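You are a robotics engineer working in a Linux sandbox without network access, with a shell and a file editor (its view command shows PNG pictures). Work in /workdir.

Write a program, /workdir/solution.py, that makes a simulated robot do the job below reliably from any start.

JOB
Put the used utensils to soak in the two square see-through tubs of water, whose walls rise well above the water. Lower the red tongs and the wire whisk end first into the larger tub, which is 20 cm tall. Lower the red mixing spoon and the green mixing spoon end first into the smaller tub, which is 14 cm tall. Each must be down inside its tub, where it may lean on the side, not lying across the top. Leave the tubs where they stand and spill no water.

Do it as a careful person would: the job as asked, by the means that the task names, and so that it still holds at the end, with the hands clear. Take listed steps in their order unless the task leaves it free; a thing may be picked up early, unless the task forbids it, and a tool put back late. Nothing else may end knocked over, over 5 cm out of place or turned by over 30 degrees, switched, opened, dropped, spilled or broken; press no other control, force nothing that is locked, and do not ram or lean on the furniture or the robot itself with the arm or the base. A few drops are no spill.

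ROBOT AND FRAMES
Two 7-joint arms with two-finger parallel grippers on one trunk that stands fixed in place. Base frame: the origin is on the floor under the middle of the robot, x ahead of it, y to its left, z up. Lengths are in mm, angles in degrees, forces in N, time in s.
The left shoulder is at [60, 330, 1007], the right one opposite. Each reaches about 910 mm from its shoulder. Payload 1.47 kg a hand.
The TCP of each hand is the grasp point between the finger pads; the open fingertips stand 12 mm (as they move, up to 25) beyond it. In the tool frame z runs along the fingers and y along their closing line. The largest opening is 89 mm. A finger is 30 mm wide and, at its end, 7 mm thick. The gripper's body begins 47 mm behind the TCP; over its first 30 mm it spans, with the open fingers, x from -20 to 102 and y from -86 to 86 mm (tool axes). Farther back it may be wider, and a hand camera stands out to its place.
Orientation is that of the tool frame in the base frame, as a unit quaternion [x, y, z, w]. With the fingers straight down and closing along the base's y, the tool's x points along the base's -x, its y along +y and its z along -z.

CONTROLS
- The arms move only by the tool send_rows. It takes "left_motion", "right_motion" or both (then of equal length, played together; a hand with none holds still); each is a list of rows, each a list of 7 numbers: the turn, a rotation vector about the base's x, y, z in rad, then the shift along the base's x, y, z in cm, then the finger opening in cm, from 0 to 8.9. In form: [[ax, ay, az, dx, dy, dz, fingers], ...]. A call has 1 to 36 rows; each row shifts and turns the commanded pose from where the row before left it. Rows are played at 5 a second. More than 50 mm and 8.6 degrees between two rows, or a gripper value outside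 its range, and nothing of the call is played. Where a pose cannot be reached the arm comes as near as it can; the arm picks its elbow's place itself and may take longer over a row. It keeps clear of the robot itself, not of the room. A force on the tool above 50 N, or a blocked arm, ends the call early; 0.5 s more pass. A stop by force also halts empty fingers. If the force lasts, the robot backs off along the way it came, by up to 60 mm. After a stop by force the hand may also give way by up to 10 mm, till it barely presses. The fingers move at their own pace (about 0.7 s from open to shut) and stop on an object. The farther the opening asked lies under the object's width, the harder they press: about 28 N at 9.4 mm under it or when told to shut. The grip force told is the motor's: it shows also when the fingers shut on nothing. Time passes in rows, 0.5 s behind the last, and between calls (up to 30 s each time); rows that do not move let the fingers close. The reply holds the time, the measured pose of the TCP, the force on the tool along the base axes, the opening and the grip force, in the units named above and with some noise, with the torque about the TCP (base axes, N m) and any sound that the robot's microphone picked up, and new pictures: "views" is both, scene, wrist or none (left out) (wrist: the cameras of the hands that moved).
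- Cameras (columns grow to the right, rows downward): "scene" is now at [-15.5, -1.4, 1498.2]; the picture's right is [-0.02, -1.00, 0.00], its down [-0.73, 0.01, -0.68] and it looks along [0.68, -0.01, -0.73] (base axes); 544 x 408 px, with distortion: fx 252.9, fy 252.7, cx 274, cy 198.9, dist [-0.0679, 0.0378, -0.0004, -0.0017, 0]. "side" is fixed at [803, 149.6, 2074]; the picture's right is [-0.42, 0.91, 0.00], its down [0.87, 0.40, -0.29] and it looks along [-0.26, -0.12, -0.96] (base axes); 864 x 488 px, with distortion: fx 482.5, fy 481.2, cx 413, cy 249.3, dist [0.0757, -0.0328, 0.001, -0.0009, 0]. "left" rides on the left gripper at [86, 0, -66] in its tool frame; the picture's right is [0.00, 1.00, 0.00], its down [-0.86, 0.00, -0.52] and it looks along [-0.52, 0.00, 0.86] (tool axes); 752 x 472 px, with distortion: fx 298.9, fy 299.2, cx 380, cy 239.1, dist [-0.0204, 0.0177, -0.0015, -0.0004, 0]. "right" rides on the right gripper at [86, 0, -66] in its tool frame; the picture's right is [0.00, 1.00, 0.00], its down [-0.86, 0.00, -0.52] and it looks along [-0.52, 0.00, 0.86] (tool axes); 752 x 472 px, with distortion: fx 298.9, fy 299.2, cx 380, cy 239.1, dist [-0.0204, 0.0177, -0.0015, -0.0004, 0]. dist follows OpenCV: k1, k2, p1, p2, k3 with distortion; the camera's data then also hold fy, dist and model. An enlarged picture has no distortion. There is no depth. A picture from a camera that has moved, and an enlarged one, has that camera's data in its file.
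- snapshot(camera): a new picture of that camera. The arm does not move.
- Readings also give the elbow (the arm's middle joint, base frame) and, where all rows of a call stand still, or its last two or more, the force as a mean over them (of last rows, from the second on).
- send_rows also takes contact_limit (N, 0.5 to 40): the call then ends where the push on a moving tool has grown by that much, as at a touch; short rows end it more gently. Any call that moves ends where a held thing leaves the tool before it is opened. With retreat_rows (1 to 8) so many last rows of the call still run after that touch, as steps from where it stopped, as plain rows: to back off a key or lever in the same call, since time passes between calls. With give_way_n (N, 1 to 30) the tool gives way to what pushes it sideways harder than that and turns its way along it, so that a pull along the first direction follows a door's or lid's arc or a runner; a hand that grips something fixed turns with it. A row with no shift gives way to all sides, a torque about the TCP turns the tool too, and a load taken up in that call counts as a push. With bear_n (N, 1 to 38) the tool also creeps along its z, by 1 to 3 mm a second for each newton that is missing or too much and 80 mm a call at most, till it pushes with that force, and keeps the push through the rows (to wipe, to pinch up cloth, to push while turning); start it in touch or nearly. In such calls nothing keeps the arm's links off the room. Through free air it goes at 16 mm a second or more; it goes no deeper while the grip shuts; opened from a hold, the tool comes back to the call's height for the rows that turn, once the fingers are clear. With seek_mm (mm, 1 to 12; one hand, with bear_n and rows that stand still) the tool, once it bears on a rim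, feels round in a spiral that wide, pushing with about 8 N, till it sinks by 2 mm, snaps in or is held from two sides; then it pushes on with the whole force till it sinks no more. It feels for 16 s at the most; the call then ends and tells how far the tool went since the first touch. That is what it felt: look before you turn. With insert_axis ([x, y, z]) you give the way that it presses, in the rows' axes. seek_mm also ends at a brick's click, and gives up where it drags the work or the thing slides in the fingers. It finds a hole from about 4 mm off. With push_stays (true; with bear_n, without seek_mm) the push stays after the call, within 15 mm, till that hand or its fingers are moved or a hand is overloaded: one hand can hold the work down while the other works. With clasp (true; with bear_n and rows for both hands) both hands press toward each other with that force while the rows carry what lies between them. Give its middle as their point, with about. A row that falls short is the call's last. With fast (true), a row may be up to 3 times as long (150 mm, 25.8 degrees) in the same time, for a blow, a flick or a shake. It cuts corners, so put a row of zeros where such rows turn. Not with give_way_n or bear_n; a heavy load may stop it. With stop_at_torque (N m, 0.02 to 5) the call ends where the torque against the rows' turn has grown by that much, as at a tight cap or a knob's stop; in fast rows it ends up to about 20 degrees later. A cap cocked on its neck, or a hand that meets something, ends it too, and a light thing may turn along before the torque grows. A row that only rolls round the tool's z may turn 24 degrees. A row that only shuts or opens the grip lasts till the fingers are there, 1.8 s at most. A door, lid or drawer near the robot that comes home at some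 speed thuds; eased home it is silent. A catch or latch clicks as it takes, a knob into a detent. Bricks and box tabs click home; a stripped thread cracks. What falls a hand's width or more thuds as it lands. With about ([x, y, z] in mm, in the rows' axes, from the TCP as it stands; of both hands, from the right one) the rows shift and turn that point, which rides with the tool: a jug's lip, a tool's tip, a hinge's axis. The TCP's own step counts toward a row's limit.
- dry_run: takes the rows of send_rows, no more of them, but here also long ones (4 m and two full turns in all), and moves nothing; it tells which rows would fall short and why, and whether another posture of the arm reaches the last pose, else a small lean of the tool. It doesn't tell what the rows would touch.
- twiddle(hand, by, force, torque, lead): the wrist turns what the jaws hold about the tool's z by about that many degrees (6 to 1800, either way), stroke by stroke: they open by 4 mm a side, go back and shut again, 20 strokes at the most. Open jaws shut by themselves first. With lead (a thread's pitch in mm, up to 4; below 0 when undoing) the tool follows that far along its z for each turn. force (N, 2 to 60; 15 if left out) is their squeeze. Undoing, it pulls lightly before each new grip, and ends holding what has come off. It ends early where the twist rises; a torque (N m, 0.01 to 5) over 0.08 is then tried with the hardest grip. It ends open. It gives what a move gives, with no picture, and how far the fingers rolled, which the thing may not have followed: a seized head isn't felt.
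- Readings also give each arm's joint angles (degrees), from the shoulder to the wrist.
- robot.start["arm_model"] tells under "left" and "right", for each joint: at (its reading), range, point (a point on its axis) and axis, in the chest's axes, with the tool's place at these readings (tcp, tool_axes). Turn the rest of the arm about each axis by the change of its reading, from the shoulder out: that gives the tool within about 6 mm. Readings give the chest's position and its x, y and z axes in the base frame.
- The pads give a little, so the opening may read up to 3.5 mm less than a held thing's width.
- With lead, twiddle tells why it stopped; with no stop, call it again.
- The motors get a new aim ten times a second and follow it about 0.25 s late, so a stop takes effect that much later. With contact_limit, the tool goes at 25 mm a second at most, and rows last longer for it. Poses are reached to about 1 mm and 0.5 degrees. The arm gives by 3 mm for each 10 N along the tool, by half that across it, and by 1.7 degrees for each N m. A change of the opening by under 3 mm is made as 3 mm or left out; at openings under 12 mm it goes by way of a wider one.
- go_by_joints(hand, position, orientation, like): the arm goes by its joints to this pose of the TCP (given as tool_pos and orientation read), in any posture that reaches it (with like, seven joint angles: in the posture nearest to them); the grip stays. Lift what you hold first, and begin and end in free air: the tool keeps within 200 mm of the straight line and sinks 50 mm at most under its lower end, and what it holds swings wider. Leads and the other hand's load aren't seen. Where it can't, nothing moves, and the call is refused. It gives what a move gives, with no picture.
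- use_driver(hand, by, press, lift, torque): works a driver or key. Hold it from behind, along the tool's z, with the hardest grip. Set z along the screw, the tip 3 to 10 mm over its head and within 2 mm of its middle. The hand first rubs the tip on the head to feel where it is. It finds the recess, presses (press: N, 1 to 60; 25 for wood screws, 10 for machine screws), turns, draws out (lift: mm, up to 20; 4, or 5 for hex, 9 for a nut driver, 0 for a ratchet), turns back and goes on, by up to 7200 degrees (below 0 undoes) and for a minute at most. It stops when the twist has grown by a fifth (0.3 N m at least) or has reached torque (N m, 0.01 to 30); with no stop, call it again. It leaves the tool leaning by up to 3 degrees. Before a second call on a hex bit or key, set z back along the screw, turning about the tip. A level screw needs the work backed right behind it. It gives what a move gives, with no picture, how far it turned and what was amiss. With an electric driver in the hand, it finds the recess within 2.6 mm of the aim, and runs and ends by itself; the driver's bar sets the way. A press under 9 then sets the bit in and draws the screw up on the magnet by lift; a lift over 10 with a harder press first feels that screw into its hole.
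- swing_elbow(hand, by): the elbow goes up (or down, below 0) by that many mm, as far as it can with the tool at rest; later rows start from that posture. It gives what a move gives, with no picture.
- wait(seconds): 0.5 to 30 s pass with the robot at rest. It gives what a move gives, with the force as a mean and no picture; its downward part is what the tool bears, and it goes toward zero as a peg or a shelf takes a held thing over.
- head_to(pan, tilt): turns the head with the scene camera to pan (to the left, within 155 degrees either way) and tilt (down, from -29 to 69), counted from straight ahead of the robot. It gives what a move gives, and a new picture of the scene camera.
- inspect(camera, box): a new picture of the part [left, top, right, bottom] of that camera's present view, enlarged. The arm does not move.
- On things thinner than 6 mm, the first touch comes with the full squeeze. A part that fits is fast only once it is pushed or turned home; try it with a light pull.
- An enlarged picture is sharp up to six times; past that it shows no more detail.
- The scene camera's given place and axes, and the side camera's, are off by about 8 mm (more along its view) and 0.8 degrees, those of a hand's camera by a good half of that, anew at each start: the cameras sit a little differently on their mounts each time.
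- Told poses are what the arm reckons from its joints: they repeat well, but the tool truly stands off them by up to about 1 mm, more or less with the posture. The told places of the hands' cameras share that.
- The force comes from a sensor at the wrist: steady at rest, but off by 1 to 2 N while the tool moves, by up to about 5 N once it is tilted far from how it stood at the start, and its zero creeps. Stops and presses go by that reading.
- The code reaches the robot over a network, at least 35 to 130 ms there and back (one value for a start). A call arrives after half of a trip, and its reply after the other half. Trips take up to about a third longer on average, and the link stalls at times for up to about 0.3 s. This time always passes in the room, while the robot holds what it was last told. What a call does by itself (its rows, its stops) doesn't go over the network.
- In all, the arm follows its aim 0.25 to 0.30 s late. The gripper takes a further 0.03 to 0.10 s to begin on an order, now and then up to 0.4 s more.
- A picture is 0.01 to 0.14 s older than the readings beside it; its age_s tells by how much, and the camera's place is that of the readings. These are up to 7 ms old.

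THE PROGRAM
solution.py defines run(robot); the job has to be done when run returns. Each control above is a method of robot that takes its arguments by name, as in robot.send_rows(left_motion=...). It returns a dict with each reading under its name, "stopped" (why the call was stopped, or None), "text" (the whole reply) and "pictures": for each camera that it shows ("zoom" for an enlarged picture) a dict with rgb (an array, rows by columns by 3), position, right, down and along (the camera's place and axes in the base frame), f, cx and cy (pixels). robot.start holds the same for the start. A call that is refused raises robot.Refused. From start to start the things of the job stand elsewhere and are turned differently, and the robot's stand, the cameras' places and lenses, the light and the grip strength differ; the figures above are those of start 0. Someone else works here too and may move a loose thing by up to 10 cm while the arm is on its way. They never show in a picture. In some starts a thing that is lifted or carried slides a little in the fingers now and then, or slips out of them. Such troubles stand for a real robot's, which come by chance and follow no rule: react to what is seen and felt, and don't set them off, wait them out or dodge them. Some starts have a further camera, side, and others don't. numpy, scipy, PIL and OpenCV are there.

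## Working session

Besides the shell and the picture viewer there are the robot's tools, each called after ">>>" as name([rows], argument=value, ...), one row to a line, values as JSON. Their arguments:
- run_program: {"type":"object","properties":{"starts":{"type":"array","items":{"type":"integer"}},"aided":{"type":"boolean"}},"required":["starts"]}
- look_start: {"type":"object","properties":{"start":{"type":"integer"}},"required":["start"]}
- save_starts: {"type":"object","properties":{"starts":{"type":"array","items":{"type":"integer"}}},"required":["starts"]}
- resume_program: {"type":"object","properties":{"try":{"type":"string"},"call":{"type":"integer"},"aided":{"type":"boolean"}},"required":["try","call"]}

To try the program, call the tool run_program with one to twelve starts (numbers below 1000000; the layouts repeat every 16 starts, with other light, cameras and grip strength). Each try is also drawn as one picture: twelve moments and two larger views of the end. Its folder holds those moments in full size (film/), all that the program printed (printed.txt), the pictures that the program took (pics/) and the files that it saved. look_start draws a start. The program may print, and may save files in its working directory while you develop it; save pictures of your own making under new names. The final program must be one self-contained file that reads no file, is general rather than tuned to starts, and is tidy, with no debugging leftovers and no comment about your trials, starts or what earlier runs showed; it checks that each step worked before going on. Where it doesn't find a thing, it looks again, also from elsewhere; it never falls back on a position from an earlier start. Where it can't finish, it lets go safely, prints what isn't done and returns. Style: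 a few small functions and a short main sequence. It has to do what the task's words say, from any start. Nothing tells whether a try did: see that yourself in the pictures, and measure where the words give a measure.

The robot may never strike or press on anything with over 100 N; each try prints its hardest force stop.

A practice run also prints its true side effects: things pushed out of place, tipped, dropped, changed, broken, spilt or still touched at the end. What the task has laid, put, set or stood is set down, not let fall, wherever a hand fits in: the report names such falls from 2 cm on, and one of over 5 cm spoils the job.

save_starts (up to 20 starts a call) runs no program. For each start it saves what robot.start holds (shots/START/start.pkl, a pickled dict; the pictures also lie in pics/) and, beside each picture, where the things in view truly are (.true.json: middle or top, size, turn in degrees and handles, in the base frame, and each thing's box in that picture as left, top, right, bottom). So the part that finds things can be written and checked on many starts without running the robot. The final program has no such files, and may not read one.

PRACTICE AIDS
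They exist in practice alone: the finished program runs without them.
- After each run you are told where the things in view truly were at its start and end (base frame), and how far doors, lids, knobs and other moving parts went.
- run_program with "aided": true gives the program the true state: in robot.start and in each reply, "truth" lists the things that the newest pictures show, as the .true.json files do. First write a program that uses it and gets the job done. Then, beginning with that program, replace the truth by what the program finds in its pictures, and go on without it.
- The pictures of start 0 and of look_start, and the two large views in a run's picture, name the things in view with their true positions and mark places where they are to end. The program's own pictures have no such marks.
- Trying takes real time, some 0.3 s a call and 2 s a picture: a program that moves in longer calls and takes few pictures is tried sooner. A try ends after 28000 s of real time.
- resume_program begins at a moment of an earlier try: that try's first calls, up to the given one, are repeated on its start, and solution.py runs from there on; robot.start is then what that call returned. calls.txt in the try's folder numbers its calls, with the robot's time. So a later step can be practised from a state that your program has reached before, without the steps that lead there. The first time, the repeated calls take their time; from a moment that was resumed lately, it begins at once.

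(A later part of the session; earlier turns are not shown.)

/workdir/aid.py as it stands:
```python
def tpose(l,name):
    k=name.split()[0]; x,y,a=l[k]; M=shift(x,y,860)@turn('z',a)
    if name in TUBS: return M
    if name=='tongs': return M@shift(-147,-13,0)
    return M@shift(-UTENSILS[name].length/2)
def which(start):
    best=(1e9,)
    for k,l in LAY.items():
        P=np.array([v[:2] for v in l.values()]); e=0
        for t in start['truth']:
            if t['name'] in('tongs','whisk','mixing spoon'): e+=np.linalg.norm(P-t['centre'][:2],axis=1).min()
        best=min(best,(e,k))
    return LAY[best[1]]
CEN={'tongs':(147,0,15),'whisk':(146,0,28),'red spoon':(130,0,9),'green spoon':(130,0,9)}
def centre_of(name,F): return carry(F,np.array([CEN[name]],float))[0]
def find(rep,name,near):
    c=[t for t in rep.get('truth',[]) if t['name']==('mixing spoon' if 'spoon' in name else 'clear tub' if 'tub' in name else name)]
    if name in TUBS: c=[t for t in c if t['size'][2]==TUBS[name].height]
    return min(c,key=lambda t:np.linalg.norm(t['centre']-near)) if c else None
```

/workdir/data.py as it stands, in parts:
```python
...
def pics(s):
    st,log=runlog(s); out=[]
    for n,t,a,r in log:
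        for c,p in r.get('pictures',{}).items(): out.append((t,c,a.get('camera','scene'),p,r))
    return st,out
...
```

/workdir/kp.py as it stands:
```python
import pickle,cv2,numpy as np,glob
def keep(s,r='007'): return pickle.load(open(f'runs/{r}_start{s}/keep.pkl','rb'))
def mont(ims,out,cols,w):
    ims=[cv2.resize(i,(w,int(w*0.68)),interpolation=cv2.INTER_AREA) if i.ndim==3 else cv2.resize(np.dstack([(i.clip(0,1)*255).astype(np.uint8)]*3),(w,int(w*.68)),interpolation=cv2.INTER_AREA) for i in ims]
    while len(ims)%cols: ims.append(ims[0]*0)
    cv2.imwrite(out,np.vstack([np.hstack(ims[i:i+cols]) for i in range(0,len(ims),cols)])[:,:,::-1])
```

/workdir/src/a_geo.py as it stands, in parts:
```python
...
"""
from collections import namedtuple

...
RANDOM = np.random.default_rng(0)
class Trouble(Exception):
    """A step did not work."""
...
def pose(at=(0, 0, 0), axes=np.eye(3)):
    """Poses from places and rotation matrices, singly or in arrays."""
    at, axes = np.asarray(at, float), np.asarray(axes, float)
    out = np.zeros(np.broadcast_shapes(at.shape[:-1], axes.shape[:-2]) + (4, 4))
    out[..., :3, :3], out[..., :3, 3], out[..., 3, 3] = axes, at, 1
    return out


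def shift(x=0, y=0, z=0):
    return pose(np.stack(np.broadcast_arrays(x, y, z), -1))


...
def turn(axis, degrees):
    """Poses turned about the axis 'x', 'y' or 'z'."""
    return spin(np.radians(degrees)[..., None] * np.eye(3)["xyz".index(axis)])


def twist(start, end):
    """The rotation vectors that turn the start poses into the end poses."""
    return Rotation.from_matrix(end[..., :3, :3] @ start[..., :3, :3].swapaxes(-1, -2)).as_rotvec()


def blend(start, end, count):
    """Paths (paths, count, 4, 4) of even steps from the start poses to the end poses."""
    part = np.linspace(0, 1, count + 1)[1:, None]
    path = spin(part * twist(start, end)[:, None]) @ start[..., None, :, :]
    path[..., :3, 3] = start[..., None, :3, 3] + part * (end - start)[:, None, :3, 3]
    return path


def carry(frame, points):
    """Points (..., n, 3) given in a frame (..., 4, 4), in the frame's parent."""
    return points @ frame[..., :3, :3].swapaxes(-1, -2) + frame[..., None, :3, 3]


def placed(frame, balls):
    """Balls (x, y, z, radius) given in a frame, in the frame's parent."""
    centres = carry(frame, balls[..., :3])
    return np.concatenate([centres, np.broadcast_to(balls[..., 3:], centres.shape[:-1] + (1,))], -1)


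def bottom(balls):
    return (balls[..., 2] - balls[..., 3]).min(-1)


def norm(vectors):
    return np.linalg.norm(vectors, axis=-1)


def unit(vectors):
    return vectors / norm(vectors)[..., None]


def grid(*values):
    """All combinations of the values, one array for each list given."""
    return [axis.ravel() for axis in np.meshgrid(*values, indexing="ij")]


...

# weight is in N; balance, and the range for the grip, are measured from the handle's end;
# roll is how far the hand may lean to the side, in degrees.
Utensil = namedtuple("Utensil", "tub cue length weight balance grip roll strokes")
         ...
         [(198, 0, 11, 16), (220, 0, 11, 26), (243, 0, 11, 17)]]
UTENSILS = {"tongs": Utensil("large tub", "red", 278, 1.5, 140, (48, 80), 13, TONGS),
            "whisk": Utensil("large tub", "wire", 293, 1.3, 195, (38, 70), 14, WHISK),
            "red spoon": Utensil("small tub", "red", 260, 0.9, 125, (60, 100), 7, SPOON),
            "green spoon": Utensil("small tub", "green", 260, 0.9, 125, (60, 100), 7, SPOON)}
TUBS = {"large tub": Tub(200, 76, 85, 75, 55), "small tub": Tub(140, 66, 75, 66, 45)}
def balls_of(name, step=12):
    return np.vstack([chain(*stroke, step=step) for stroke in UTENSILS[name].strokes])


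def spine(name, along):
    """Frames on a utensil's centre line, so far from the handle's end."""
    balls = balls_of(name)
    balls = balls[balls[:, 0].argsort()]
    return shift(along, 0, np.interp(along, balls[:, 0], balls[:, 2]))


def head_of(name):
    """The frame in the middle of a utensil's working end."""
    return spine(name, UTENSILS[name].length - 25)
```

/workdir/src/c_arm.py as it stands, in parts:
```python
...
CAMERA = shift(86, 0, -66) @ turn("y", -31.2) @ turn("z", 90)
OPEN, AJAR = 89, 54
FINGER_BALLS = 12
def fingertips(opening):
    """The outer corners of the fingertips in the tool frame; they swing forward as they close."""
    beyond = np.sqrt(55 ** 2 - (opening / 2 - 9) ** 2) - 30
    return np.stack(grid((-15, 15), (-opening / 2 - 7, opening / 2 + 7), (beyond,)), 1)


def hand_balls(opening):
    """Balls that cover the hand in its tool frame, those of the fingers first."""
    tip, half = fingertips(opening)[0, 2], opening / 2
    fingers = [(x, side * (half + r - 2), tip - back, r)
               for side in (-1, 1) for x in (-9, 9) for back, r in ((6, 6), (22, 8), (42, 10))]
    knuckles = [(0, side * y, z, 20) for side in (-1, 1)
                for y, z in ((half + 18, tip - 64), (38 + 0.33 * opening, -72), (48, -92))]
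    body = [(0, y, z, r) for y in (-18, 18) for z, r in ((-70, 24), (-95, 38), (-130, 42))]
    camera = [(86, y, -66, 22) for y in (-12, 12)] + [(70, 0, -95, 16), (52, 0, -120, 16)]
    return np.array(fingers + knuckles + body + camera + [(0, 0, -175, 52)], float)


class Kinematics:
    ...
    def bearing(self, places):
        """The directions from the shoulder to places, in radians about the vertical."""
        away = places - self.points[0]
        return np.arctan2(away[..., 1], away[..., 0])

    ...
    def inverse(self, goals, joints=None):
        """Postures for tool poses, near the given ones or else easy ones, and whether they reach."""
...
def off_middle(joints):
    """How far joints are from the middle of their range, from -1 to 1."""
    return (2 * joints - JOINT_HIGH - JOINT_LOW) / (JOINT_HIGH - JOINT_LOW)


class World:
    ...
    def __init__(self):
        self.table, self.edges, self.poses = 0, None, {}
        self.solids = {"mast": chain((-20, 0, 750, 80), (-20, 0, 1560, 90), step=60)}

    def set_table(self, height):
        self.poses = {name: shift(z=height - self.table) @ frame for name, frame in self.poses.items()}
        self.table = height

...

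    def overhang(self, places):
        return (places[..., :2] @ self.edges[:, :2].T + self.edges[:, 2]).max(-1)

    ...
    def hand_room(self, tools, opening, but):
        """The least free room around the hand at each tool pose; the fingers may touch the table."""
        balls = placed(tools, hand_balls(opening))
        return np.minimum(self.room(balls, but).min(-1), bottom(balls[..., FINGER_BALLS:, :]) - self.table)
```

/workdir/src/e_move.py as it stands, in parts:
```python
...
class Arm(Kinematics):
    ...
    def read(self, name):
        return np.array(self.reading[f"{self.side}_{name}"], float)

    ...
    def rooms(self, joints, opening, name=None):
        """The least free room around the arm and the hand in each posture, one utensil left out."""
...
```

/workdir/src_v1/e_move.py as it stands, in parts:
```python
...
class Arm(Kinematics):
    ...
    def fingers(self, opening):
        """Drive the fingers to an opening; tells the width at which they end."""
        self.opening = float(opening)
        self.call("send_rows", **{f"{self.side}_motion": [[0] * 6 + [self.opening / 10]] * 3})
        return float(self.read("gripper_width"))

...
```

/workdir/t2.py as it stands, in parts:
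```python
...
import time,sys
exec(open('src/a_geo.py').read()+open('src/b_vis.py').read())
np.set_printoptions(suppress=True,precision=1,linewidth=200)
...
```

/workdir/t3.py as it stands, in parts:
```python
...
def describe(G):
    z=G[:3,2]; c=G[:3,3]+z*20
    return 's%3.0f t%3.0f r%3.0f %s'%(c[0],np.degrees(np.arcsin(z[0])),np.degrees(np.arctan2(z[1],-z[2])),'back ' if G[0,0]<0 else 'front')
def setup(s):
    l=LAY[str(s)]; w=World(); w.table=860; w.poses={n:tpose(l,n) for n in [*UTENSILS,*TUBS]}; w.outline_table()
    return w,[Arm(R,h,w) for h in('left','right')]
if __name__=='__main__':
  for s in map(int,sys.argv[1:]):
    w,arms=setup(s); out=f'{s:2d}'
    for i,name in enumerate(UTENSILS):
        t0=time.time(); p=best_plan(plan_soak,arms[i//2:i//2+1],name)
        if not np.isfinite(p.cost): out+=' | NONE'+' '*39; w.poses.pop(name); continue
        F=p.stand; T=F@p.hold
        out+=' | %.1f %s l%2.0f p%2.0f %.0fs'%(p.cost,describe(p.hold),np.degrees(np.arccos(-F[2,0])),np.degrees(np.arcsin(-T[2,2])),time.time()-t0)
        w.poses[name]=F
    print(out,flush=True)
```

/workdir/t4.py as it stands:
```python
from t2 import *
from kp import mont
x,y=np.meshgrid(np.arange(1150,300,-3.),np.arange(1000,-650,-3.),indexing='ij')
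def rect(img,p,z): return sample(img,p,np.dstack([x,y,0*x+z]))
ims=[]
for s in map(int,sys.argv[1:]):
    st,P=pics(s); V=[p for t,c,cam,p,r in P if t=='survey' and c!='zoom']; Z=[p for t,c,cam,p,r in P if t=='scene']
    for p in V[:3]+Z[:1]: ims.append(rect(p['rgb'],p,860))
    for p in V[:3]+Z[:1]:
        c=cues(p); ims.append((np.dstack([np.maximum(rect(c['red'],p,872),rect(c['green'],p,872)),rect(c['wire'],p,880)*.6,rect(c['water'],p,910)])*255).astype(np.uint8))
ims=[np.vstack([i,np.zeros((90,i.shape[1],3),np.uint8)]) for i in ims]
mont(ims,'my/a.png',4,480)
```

View /workdir/my/a.png

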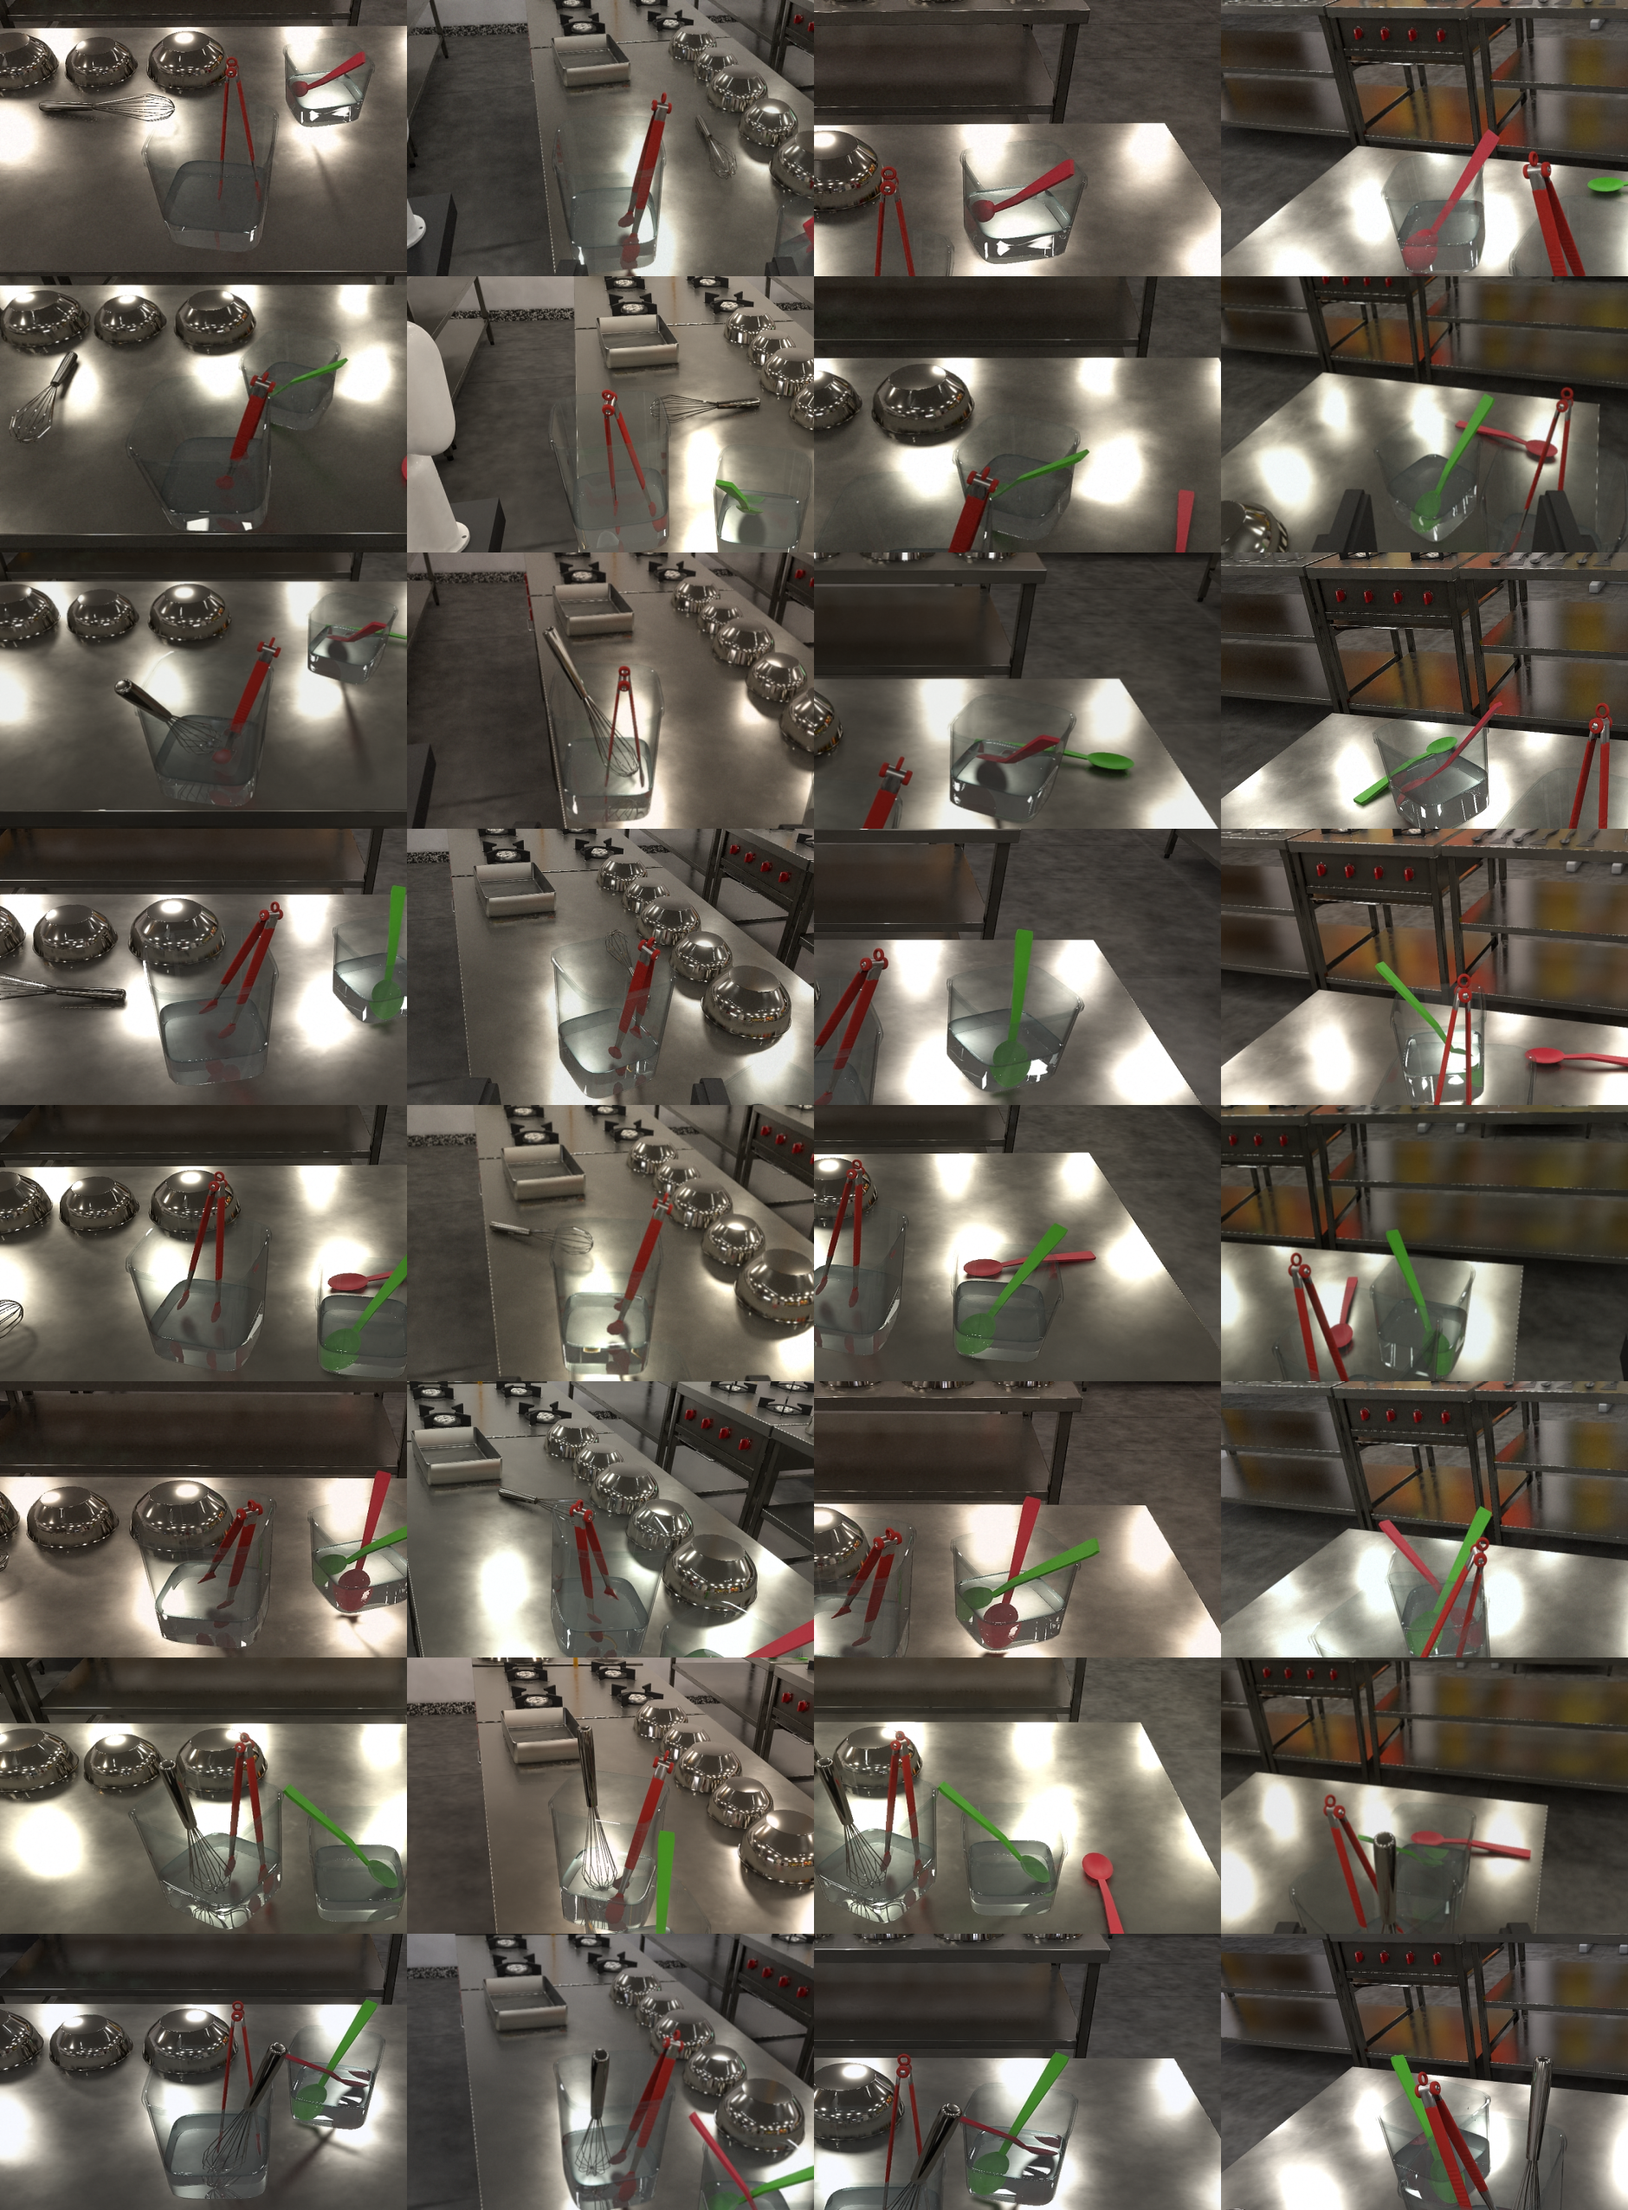

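```bash
cd /workdir && sed -n 60,140p collect1.py; python3 - <<'E'
from data import *
np.set_printoptions(suppress=True,precision=2,linewidth=200)
st,P=pics(16)
for t,c,cam,p,r in P: print(t,c,cam,np.round(p['position']),np.round(p['along'],2),np.round(p['down'],2),p['rgb'].shape,p['f'])
print([k for k in P[0][3]]); print(P[0][4]['text'][:600])
E
python3 t4.py 16 29
```

```text
        return R@s.tcp+t,R@s.R,np.stack(P,1),np.stack(A,1)
    def ik(s,p,R,q,it=60,pull=0.1,rest=None):
        q=np.atleast_2d(q).copy(); lo,hi=s.lim.T; mid=(lo+hi)/2; half=(hi-lo)/2
        for i in range(it):
            pp,RR,P,A=s.fk(q)
            e=np.concatenate([(p-pp)/300,Rot.from_matrix(R@RR.transpose(0,2,1)).as_rotvec()],1)
            J=np.concatenate([np.cross(A,pp[:,None]-P)/300,A],2).transpose(0,2,1)
            Ji=J.transpose(0,2,1)@np.linalg.inv(J@J.transpose(0,2,1)+1e-3*np.eye(6))
            n=-((q-mid)/half)**9*3
            n[:,2]-=q[:,2]*.5
            n*=pull*(i<it-8)
            dq=(Ji@(e-(J@n[...,None])[...,0])[...,None])[...,0]+n
            q=np.clip(q+dq*np.minimum(1,.4/np.abs(dq).max(1,keepdims=True).clip(1e-9)),lo+.1,hi-.1)
        return q,np.linalg.norm(e,axis=1)
    def solve(s,p,R,near=None):
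        seeds=np.radians([[a,0,b,70,c,70,d] for a in(-30,30) for b in(0,) for c in(-60,0,60) for d in(-130,0,130)])
        q,e=s.ik(np.array(p,float),R,seeds)
        cost=e*1000+np.abs(q[:,[2,4]]).sum(1)+(0 if near is None else np.abs(q-near).sum(1)*.3)+2*(q[:,5]<0)
        i=cost.argmin(); return q[i],e[i]
def run(robot):
    x=X(robot); seen={}
    UP=rot([0,0,1],180)@DOWN
    def note(rep):
        for t in rep.get('truth',[]):
            if t['name'] in('tongs','whisk','mixing spoon','clear tub'): seen[(t['name'],t['size'][2],round(t['centre'][0]/5),round(t['centre'][1]/5))]=t
    note(robot.start)
    def look(h,c,tag,zooms=(),up=None):
        c=np.array(c,float)
        if up is None: up=[c[0]-60,c[1]-(330 if h=='left' else -330),0]
        p,R=campose(c,c-[0,0,100],up)
        if x.joints(h,p,R,tag=tag):
            note(x.call('snapshot',tag,camera=h))
            for z in zooms: note(x.call('inspect',tag,camera=h,box=z))
    x.joints('left',[300,620,1300],rot([0,0,1],50)@UP)
    x.joints('right',[300,-620,1300],rot([0,0,1],-50)@UP)
    note(x.call('head_to','scene',pan=0,tilt=45))
    for b in ([60,100,230,260],[190,100,360,260],[310,100,480,260]): note(x.call('inspect','scene',camera='scene',box=b))
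    look('left',[520,450,1400],'survey',[[190,70,570,310]],[1,0,0])
    look('left',[520,60,1400],'survey',[[190,70,570,310]],[1,0,0])
    x.joints('left',[300,620,1300],rot([0,0,1],50)@UP)
    look('right',[520,-300,1400],'survey',[[190,70,570,310]],[1,0,0])
    x.joints('right',[300,-620,1300],rot([0,0,1],-50)@UP)
    things=list(seen.values())
    for h in('left','right'):
        for t in things:
            if (h=='left')==(t['name'] in('tongs','whisk') or t['size'][2]==200):
                c=np.array(t['centre']); d=c[:2]-[60,330 if h=='left' else -330]; d/=np.linalg.norm(d)
                if t['name']=='clear tub': look(h,[*(c[:2]-d*10),1330],t['name']+str(int(t['size'][2])))
                else: look(h,[*(c[:2]-d*70),1250],t['name'])
        x.joints(h,[300,620 if h=='left' else -620,1300],rot([0,0,1],50 if h=='left' else -50)@UP)
    x.save()
scene scene scene [ -13.   -0. 1502.] [ 0.71  0.   -0.71] [-0.71 -0.   -0.71] (408, 544, 3) 229.6
scene zoom scene [ -13.   -0. 1502.] [ 0.71  0.   -0.71] [-0.71 -0.   -0.71] (410, 544, 3) 571.9
scene zoom scene [ -13.   -0. 1502.] [ 0.71  0.   -0.71] [-0.71 -0.   -0.71] (410, 544, 3) 576.6
scene zoom scene [ -13.   -0. 1502.] [ 0.71  0.   -0.71] [-0.71 -0.   -0.71] (410, 544, 3) 567.8
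survey left left [ 520.  450. 1400.] [ 0. -0. -1.] [-1.  0. -0.] (472, 752, 3) 298.9
survey zoom left [ 520.  450. 1400.] [ 0. -0. -1.] [-1.  0. -0.] (472, 752, 3) 585.3
survey left left [ 520.   59. 1400.] [-0.  0. -1.] [-1. -0.  0.] (472, 752, 3) 298.9
survey zoom left [ 520.   59. 1400.] [-0.  0. -1.] [-1. -0.  0.] (472, 752, 3) 585.3
survey right right [ 520. -299. 1400.] [-0. -0. -1.] [-1. -0.  0.] (472, 752, 3) 298.9
survey zoom right [ 520. -300. 1401.] [-0. -0. -1.] [-1. -0.  0.] (472, 752, 3) 585.3
tongs left left [ 509.  342. 1250.] [-0.  0. -1.] [-1.   -0.03  0.  ] (472, 752, 3) 298.9
whisk left left [ 748.  305. 1250.] [ 0. -0. -1.] [-1.    0.03 -0.  ] (472, 752, 3) 298.9
clear tub200 left left [ 509.   57. 1329.] [-0. -0. -1.] [-0.85  0.52  0.  ] (472, 752, 3) 298.9
mixing spoon right right [ 544. -319. 1250.] [-0.  0. -1.] [-1.   -0.02  0.  ] (472, 752, 3) 298.9
mixing spoon right right [ 439. -419. 1250.] [ 0.  0. -1.] [-0.97  0.23 -0.  ] (472, 752, 3) 298.9
['position', 'right', 'down', 'along', 'f', 'cx', 'cy', 'fy', 'dist', 'model', 'age_s', 'rgb']
time: 8.3
left_tool_pos: [300.0, 619.7, 1299.8]
left_orientation: [0.906, 0.423, 0.003, 0.0]
left_force: [0.0, -0.1, -0.1]
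left_wrist_torque: [0.01, 0.0, -0.01]
left_gripper_width: 88.9
left_finger_force: 0.1
left_joint angles: [-28.5, -1.0, -21.4, 59.4, -0.3, 121.3, -0.1]
left_elbow: [89.1, 367.9, 1301.0]
right_tool_pos: [300.0, -619.7, 1300.1]
right_orientation: [0.906, -0.423, 0.001, -0.001]
right_force: [0.1, -0.1, 0.4]
right_wrist_torque: [0.01, 0.02, 0.0]
right_gripper_width: 88.9
right_finger_force: 0.0
right_joint angles: [-36.3, -0.6, -13.9, 58.9, -0.1, 121.6, -0.2]
right_elbow: [91.0
```

View /workdir/my/a.png

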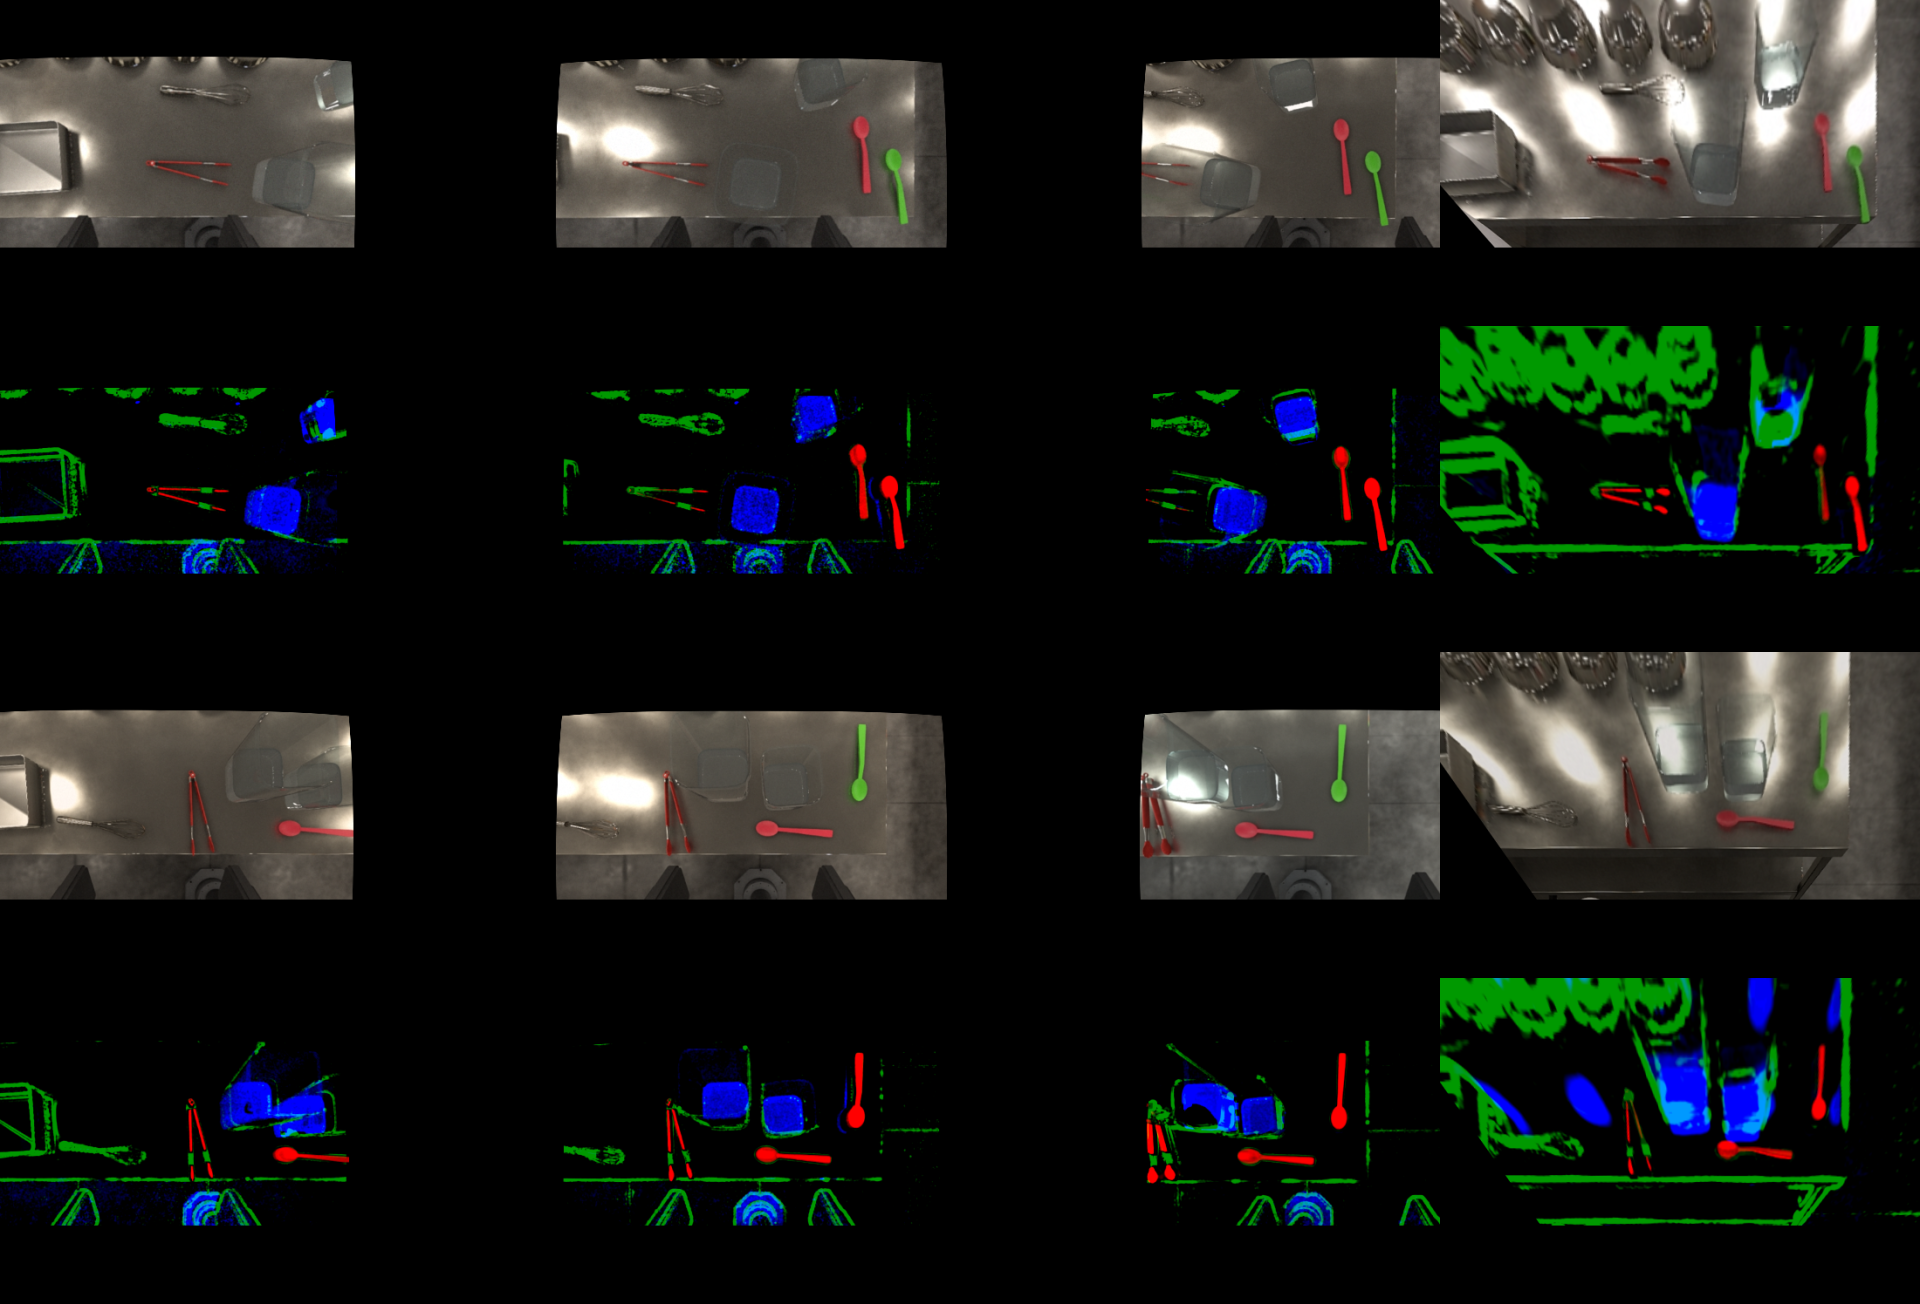

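```bash
cd /workdir && python3 - <<'E'
a=open('src/a_geo.py').read()
a=a.replace('''# weight is in N; balance, and the range for the grip, are measured from the handle's end;
# roll is how far the hand may lean to the side, in degrees.''','''# weight is in N; balance is measured from the handle's end, and so is grip: where the hold may
# begin, where it ends for soaking, and where for sliding. roll is the hand's lean to the side.''')
a=a.replace("(48, 80), 13","(48, 80, 150), 13").replace("(38, 70), 14","(38, 70, 115), 14").replace("(60, 100), 7","(60, 100, 165), 7")
a=a.replace('''def head_of(name):''','''def width_of(name, along):
    balls = balls_of(name)
    balls = balls[balls[:, 0].argsort()]
    return 2 * np.interp(along, balls[:, 0], np.abs(balls[:, 1]) + balls[:, 3])


def head_of(name):''')
a=a.replace('''def shift(x=0, y=0, z=0):
    return pose(np.stack(np.broadcast_arrays(x, y, z), -1))''','''def columns(*values):
    return np.stack(np.broadcast_arrays(*values), -1)


def shift(x=0, y=0, z=0):
    return pose(columns(x, y, z))''')
open('src/a_geo.py','w').write(a)

c=open('src/c_arm.py').read()
c=c.replace("OPEN, AJAR = 89, 54","OPEN = 89")
c=c.replace('''    return np.stack(grid((-15, 15), (-opening / 2 - 7, opening / 2 + 7), (beyond,)), 1)''','''    return np.stack([columns(x, side * (opening / 2 + 7), beyond) for x in (-15, 15) for side in (-1, 1)], -2)''')
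c=c.replace("fingertips(opening)[0, 2]","fingertips(opening)[..., 0, 2]")
c=c.replace('''    return np.array(fingers + knuckles + body + camera + [(0, 0, -175, 52)], float)''','''    balls = fingers + knuckles + body + camera + [(0, 0, -175, 52)]
    return np.stack(np.broadcast_arrays(*[columns(*ball) for ball in balls]), -2)''')
c=c.replace("self.table, self.edges, self.poses = 0, None, {}","self.table, self.edges, self.poses = 1000, None, {}")
c=c.replace('''        self.poses = {name: shift(z=height - self.table) @ frame for name, frame in self.poses.items()}
''','''        self.poses = {name: shift(z=height - self.table) @ frame for name, frame in self.poses.items()}
''')
c=c.replace('''    def overhang(self, places):
        return (places[..., :2] @ self.edges[:, :2].T + self.edges[:, 2]).max(-1)''','''    def overhang(self, name, frames):
        """How far a utensil at these poses lies beyond the part of the table that is known."""
        spots = carry(frames, spine(name, np.array([70, 200]))[:, :3, 3])
        return (spots[..., :2] @ self.edges[:, :2].T + self.edges[:, 2]).max((-2, -1))''')
open('src/c_arm.py','w').write(c)
E
cat > src/d_plan.py <<'E'
# ---------------------------------------------------------------- planning

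HOVER, OVER_RIM = 120, 35
# hold is the tool's pose in the utensil's frame; joints is the posture over it; path is the utensil's.
Plan = namedtuple("Plan", "cost arm opening hold joints path")
NO_PLAN = Plan(np.inf, *[None] * 5)


def cramped(room, wish, least):
    """A cost for having less room than wished for; endless under the least that will do."""
    return np.where(room < least, np.inf, ((wish - room).clip(0) / (wish - least)) ** 2)


def draw(costs, count):
    """Indices drawn at random, the cheap ones most often."""
    if not np.isfinite(costs).any():
        raise Trouble("there is no way to do it")
    odds = np.exp(costs.min() - costs)
    return RANDOM.choice(len(costs), count, p=odds / odds.sum())


def sweep(arm, joints, paths, opening, name):
    """Follow paths of tool poses from postures: the last postures, and the costs of the worst steps."""
    joints, worst = np.broadcast_to(joints, (len(paths), 7)).copy(), np.zeros(len(paths))
    for tools in paths.swapaxes(0, 1):
        live = np.isfinite(worst)
        if live.any():
            moved, reached = arm.inverse(tools[live], joints[live])
            cost = (off_middle(moved) ** 12).sum(1) + (np.abs(moved - joints[live]).max(1) / 0.7) ** 4
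            cost += cramped(arm.rooms(moved, np.broadcast_to(opening, len(paths))[live], name), 28, 9)
            joints[live], worst[live] = moved, np.where(reached, np.maximum(worst[live], cost), np.inf)
    return joints, worst


def rises(tools, heights):
    """Paths upward from tool poses, in the plane between the fingers."""
    up = unit(np.eye(3)[2] - tools[..., :3, 1] * tools[..., 2:3, 1])
    return pose(np.c_[heights] * up[..., None, :]) @ tools[..., None, :, :]


def grasps(name, places, tilts, rolls=(-1, 0, 1)):
    """Holds that pinch a utensil just over the table, the openings for them, and their costs."""
    utensil = UTENSILS[name]
    along, tilt, roll, flip = grid(places, tilts, rolls, (0, 180))
    holds = spine(name, along) @ turn("x", roll * utensil.roll) @ turn("y", 180 - tilt) @ turn("z", flip)
    lowest = carry(holds, np.vstack([fingertips(22), fingertips(44)]))[..., 2].min(1)
    costs = np.where(tilt < 0, tilt / 12, (tilt - 15) / 45) ** 2 + roll ** 2
    costs += (utensil.weight * (along - utensil.balance) / 200) ** 2
    return holds @ shift(z=(1 - lowest) / holds[:, 2, 2]), width_of(name, along) + 30, costs


def picks(arm, name, tools, openings):
    """Postures at grasping tool poses and over them, and the costs of picking there."""
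    low, reached = arm.inverse(tools)
    high, costs = sweep(arm, low, rises(tools, np.linspace(0, HOVER, 4)), openings, name)
    return low, high, np.where(reached, costs, np.inf)


def leanings(name, inset, rolls):
    """Poses in its tub's frame of a utensil that stands on the floor and passes so far from the rim."""
    tub = TUBS[UTENSILS[name].tub]
    x, y, side, roll = grid(*[np.linspace(-1, 1, 7) * (tub.foot - inset - 6)] * 2,
                            np.radians(np.arange(0, 360, 15)), rolls)
    way = columns(np.cos(side), np.sin(side), 0)
    rim = way * (tub.rim - inset) / np.abs(way).max(1, keepdims=True) ** 0.75
    down = unit(columns(x, y, 25 - tub.height) - rim)
    across = unit(np.cross(down, way))
    outward = ((down * way).sum(1) < -0.15) & (np.abs(np.cross(down, way)[:, 2]) < 0.25)
    frames = pose(columns(x, y, 0), columns(down, across, np.cross(down, across)))
    frames = (frames @ turn("x", roll) @ np.linalg.inv(head_of(name)))[outward]
    return shift(z=4 - bottom(placed(frames, balls_of(name)))) @ frames


def stands(world, name):
    return world.poses[UTENSILS[name].tub] @ leanings(name, 28, np.arange(0, 360, 15))


def stand_costs(world, name, frames):
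    """The costs of the room on the way down to these poses; the tongs are to keep to one wall."""
    heights = np.linspace(0, TUBS[UTENSILS[name].tub].height, 6)
    balls = placed(shift(z=heights) @ frames[:, None], balls_of(name, 18))
    costs = cramped(world.room(balls, UTENSILS).min((1, 2)), 22, 7)
    costs += cramped(world.room(balls, [name]).min((1, 2)), 12, -10)
    return costs + (name == "tongs") * (norm(frames[:, :2, 0]) / 0.28) ** 2


def release_costs(arm, name, frames, holds, openings):
    """The costs of letting go at these poses: the hand's room, its reach, and the twist on the grip."""
    tools, utensil = frames @ holds, UTENSILS[name]
    lever = (frames @ spine(name, utensil.balance) - tools)[:, :3, 3]
    torque = utensil.weight * np.cross(lever, tools[:, :3, 1])[:, 2]
    wrist = norm(tools[:, :3, 3] - 240 * tools[:, :3, 2] - arm.points[1])
    costs = cramped(arm.world.hand_room(tools, openings, [name, arm.side]), 28, 10) + (torque / 70) ** 4
    return costs + cramped(np.minimum(wrist - 300, 720 - wrist), 60, 0) + cramped(-tools[:, 2, 2], 0.3, 0)


def over_rim(name, frames):
    return shift(z=TUBS[UTENSILS[name].tub].height + OVER_RIM) @ frames


def retreats(tools):
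    """Tool paths back from a utensil that was let go, and upward."""
    back = tools @ shift(z=-70)
    return np.stack([tools @ shift(z=-35), back, shift(z=60) @ back], -3)


def lowerings(name, tools):
    """Tool paths from over the rim down to these poses, and away again."""
    over = over_rim(name, tools)
    return np.concatenate([over[:, None], blend(over, tools, 4), retreats(tools)], 1)


def raisings(arm, name, frames):
    """Paths of a utensil: tipped up about its working end, lifted, and carried to over these poses.

    The whisk would swing in the fingers, so the table bears its head until it is upright.
    """
    world, head, count = arm.world, head_of(name), len(frames)
    start, end = world.poses[name] @ head, over_rim(name, frames) @ head
    first = shift(z=RANDOM.choice([0] if name == "whisk" else [20, 20, 120, 220], count)) @ start
    swing = arm.bearing(start[:3, 3]) - arm.bearing(end[:, :3, 3])
    swing = np.degrees(swing) * RANDOM.uniform(0, 1.5, count) + RANDOM.normal(0, 25, count)
    rising = blend(first, pose(first[:, :3, 3], (turn("z", swing) @ end)[:, :3, :3]), 10)
    sunk = world.table - bottom(placed(rising @ np.linalg.inv(head), balls_of(name)))
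    rising = shift(z=sunk.clip(0) + np.linspace(1, 10, 10)) @ rising
    high = shift(z=RANDOM.choice([0, 0, 50, 100], count)) @ end
    lifted = shift(z=high[:, 2, 3] - rising[:, -1, 2, 3]) @ rising[:, -1]
    legs = [blend(start, first, 3), rising, blend(rising[:, -1], lifted, 3), blend(lifted, high, 6), end[:, None]]
    return np.concatenate(legs, 1) @ np.linalg.inv(head)


def load_costs(world, name, paths):
    """The costs of the room that a carried utensil has along its paths."""
    room = world.room(placed(paths, balls_of(name, 20)), [name]).min(2)
    at_first = world.room(placed(world.poses[name], balls_of(name, 20)), [name]).min()
    return cramped(room, 30, min(8, at_first - 3)).mean(1) * 2


def plan_soak(arm, name):
    """The cheapest way found for an arm to take a utensil from the table to over its tub."""
    world = arm.world
    holds, openings, costs = grasps(name, np.linspace(*UTENSILS[name].grip[:2], 5), np.arange(-15, 46, 5))
    low, high, pick_costs = picks(arm, name, world.poses[name] @ holds, openings)
    hold = draw((costs + pick_costs) / 2, 9000)
    frames = RANDOM.permutation(stands(world, name))[:2500]
    in_tub = stand_costs(world, name, frames)
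    stand = draw(in_tub / 2, len(hold))
    costs = (costs + pick_costs)[hold] + in_tub[stand]
    costs += release_costs(arm, name, frames[stand], holds[hold], openings[hold])
    tried = np.unique(draw(costs / 2, 1500))
    tools = frames[stand[tried]] @ holds[hold[tried]]
    reached = arm.inverse(tools)[1] & arm.inverse(over_rim(name, tools))[1]
    tried = tried[draw(np.where(reached, costs[tried] / 2, np.inf), 700)]
    hold, frames, costs = hold[tried], frames[stand[tried]], costs[tried]
    paths = raisings(arm, name, frames)
    tools = np.concatenate([paths @ holds[hold, None], lowerings(name, frames @ holds[hold])], 1)
    costs += load_costs(world, name, paths) + sweep(arm, low[hold], tools, openings[hold], name)[1]
    best = costs.argmin()
    return Plan(costs[best], arm, openings[hold[best]], holds[hold[best]], high[hold[best]], paths[best])


def plan_lowering(plan, name, hold, shunned):
    """The pose in its tub for a utensil that hangs over it, with its head away from shunned poses."""
    arm, head = plan.arm, head_of(name)
    frames = stands(arm.world, name)
    costs = (norm(twist(arm.at, frames @ hold)) / 0.6) ** 2
    for frame in shunned:
        costs += cramped(norm(((frames - frame) @ head)[:, :2, 3]), 50, 15)
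    tried = costs.argsort()[:2000]
    frames, costs = frames[tried], costs[tried]
    costs += stand_costs(arm.world, name, frames) + release_costs(arm, name, frames, hold, plan.opening)
    tried = costs.argsort()[:300]
    frames, costs = frames[tried], costs[tried]
    tools = np.concatenate([blend(arm.at, over_rim(name, frames @ hold), 3), lowerings(name, frames @ hold)], 1)
    costs += sweep(arm, arm.joints, tools, plan.opening, name)[1]
    if not np.isfinite(costs.min()):
        raise Trouble("there is no way down into the tub")
    return frames[costs.argmin()]


def spots(arm, name, count=900):
    """Poses on the table near a utensil, and the costs of its lying there."""
    world, middle = arm.world, shift(UTENSILS[name].length / 2)
    x, y, yaw = RANDOM.normal(0, (110, 110, 70), (count, 3)).T
    frames = world.poses[name] @ middle @ shift(x, y) @ turn("z", yaw) @ np.linalg.inv(middle)
    costs = cramped(-world.overhang(name, frames), 20, -10) + np.hypot(x, y) / 300 + np.abs(yaw) / 200
    costs += cramped(world.room(placed(frames, balls_of(name)), [name]).min(1), 60, 15)
    frames, costs = frames[np.isfinite(costs)], costs[np.isfinite(costs)]
    holds, openings, _ = grasps(name, UTENSILS[name].grip[:1], (25,), (0,))
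    ease = [picks(arm, name, frames @ hold, openings[0] + 30)[2].clip(0, 3) for hold in holds]
    return frames, costs + np.min(ease, 0) + np.mean(ease, 0) / 3


def plan_slide(arm, name):
    """A way to move a utensil over the table to where it is easier to take; the cost includes that."""
    world, start, utensil = arm.world, arm.world.poses[name], UTENSILS[name]
    holds, openings, costs = grasps(name, np.linspace(*utensil.grip[::2], 8), np.arange(-15, 31, 5))
    low, high, pick_costs = picks(arm, name, start @ holds, openings)
    ends, end_costs = spots(arm, name)
    hold, end = draw(costs + pick_costs, 500), draw(end_costs, 500)
    balanced = utensil.weight * np.abs(holds[hold, 0, 3] - utensil.balance) < 50
    lift = shift(z=np.where(balanced, RANDOM.choice([6, 80], len(hold)), 6))
    grip = shift(holds[hold, 0, 3])
    across = blend(lift @ start @ grip, lift @ ends[end] @ grip, 10) @ np.linalg.inv(grip)[:, None]
    paths = np.concatenate([(lift @ start)[:, None], across, ends[end, None]], 1)
    tools = np.concatenate([paths @ holds[hold, None], rises(ends[end] @ holds[hold], (40, 80))], 1)
    costs = (costs + pick_costs)[hold] + load_costs(world, name, paths)
    costs += sweep(arm, low[hold], tools, openings[hold], name)[1]
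    costs += cramped(-world.overhang(name, paths).max(1), 0, min(-30, -10 - world.overhang(name, start)))
    plans = [NO_PLAN]
    for i in (costs + end_costs[end]).argsort()[:3]:
        world.poses[name] = ends[end[i]]
        cost = costs[i] / 3 + best_plan(plan_soak, [arm], name).cost
        plans.append(Plan(cost, arm, openings[hold[i]], holds[hold[i]], high[hold[i]], paths[i]))
    world.poses[name] = start
    return min(plans, key=lambda plan: plan.cost)


def best_plan(planner, arms, name):
    plans = [NO_PLAN]
    for arm in arms:
        with suppress(Trouble):
            plans.append(planner(arm, name))
    return min(plans, key=lambda plan: plan.cost)


E
sed -i 's/^from collections import namedtuple/from collections import namedtuple\nfrom contextlib import suppress/' src/a_geo.py
python3 - <<'E'
t=open('/workdir/t3.py').read()
t=t[:t.index("if __name__")]+'''if __name__=='__main__':
  for s in map(int,sys.argv[1:]):
    w,arms=setup(s)
    for i,name in enumerate(UTENSILS):
        t0=time.time(); A=arms[i//2:i//2+1]; p=best_plan(plan_soak,A,name); out=f'{s:2d} {name[:5]} %.1f'%p.cost
        if p.cost>3:
            q=best_plan(plan_slide,A,name); out+=' slide %.1f'%q.cost
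            if q.cost<p.cost-.5:
                D=np.linalg.inv(w.poses[name])@q.path[-1]
                out+=' [%s lift %.0f d %.0f yaw %.0f]'%(describe(q.hold),q.path[0][2,3]-860,norm(((w.poses[name]-q.path[-1])@shift(140))[:3,3]),np.degrees(np.arctan2(D[1,0],D[0,0])))
                w.poses[name]=q.path[-1]; p=best_plan(plan_soak,A,name)
        if not np.isfinite(p.cost): print(out,'NONE'); w.poses.pop(name); continue
        F=shift(z=-TUBS[UTENSILS[name].tub].height-OVER_RIM)@p.path[-1]; T=F@p.hold
        print(out+' | %.1f %s l%2.0f p%2.0f %.0fs'%(p.cost,describe(p.hold),np.degrees(np.arccos(-F[2,0])),np.degrees(np.arcsin(-T[2,2])),time.time()-t0),flush=True)
        w.poses[name]=F
'''
open('/workdir/t3.py','w').write(t)
E
(python3 t3.py 0 1 2 3 4 5 6 7 > my/p0.txt 2>&1 &) ; python3 t3.py 8 9 10 11 12 13 14 15 > my/p1.txt 2>&1; sleep 25; cat my/p0.txt my/p1.txt
```

```text
 0 tongs 0.9 | 0.9 s 50 t 20 r  0 back  l 9 p29 2s
Traceback (most recent call last):
  File "/workdir/t3.py", line 20, in <module>
    q=best_plan(plan_slide,A,name); out+=' slide %.1f'%q.cost
  File "<string>", line 619, in best_plan
  File "<string>", line 602, in plan_slide
  File "<string>", line 434, in rises
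ValueError: operands could not be broadcast together with shapes (1,2) (500,1,3) 
 8 tongs 2.4 | 2.4 s 49 t 25 r  0 front l10 p15 2s
Traceback (most recent call last):
  File "/workdir/t3.py", line 20, in <module>
    q=best_plan(plan_slide,A,name); out+=' slide %.1f'%q.cost
  File "<string>", line 619, in best_plan
  File "<string>", line 602, in plan_slide
  File "<string>", line 434, in rises
ValueError: operands could not be broadcast together with shapes (1,2) (500,1,3) 
```

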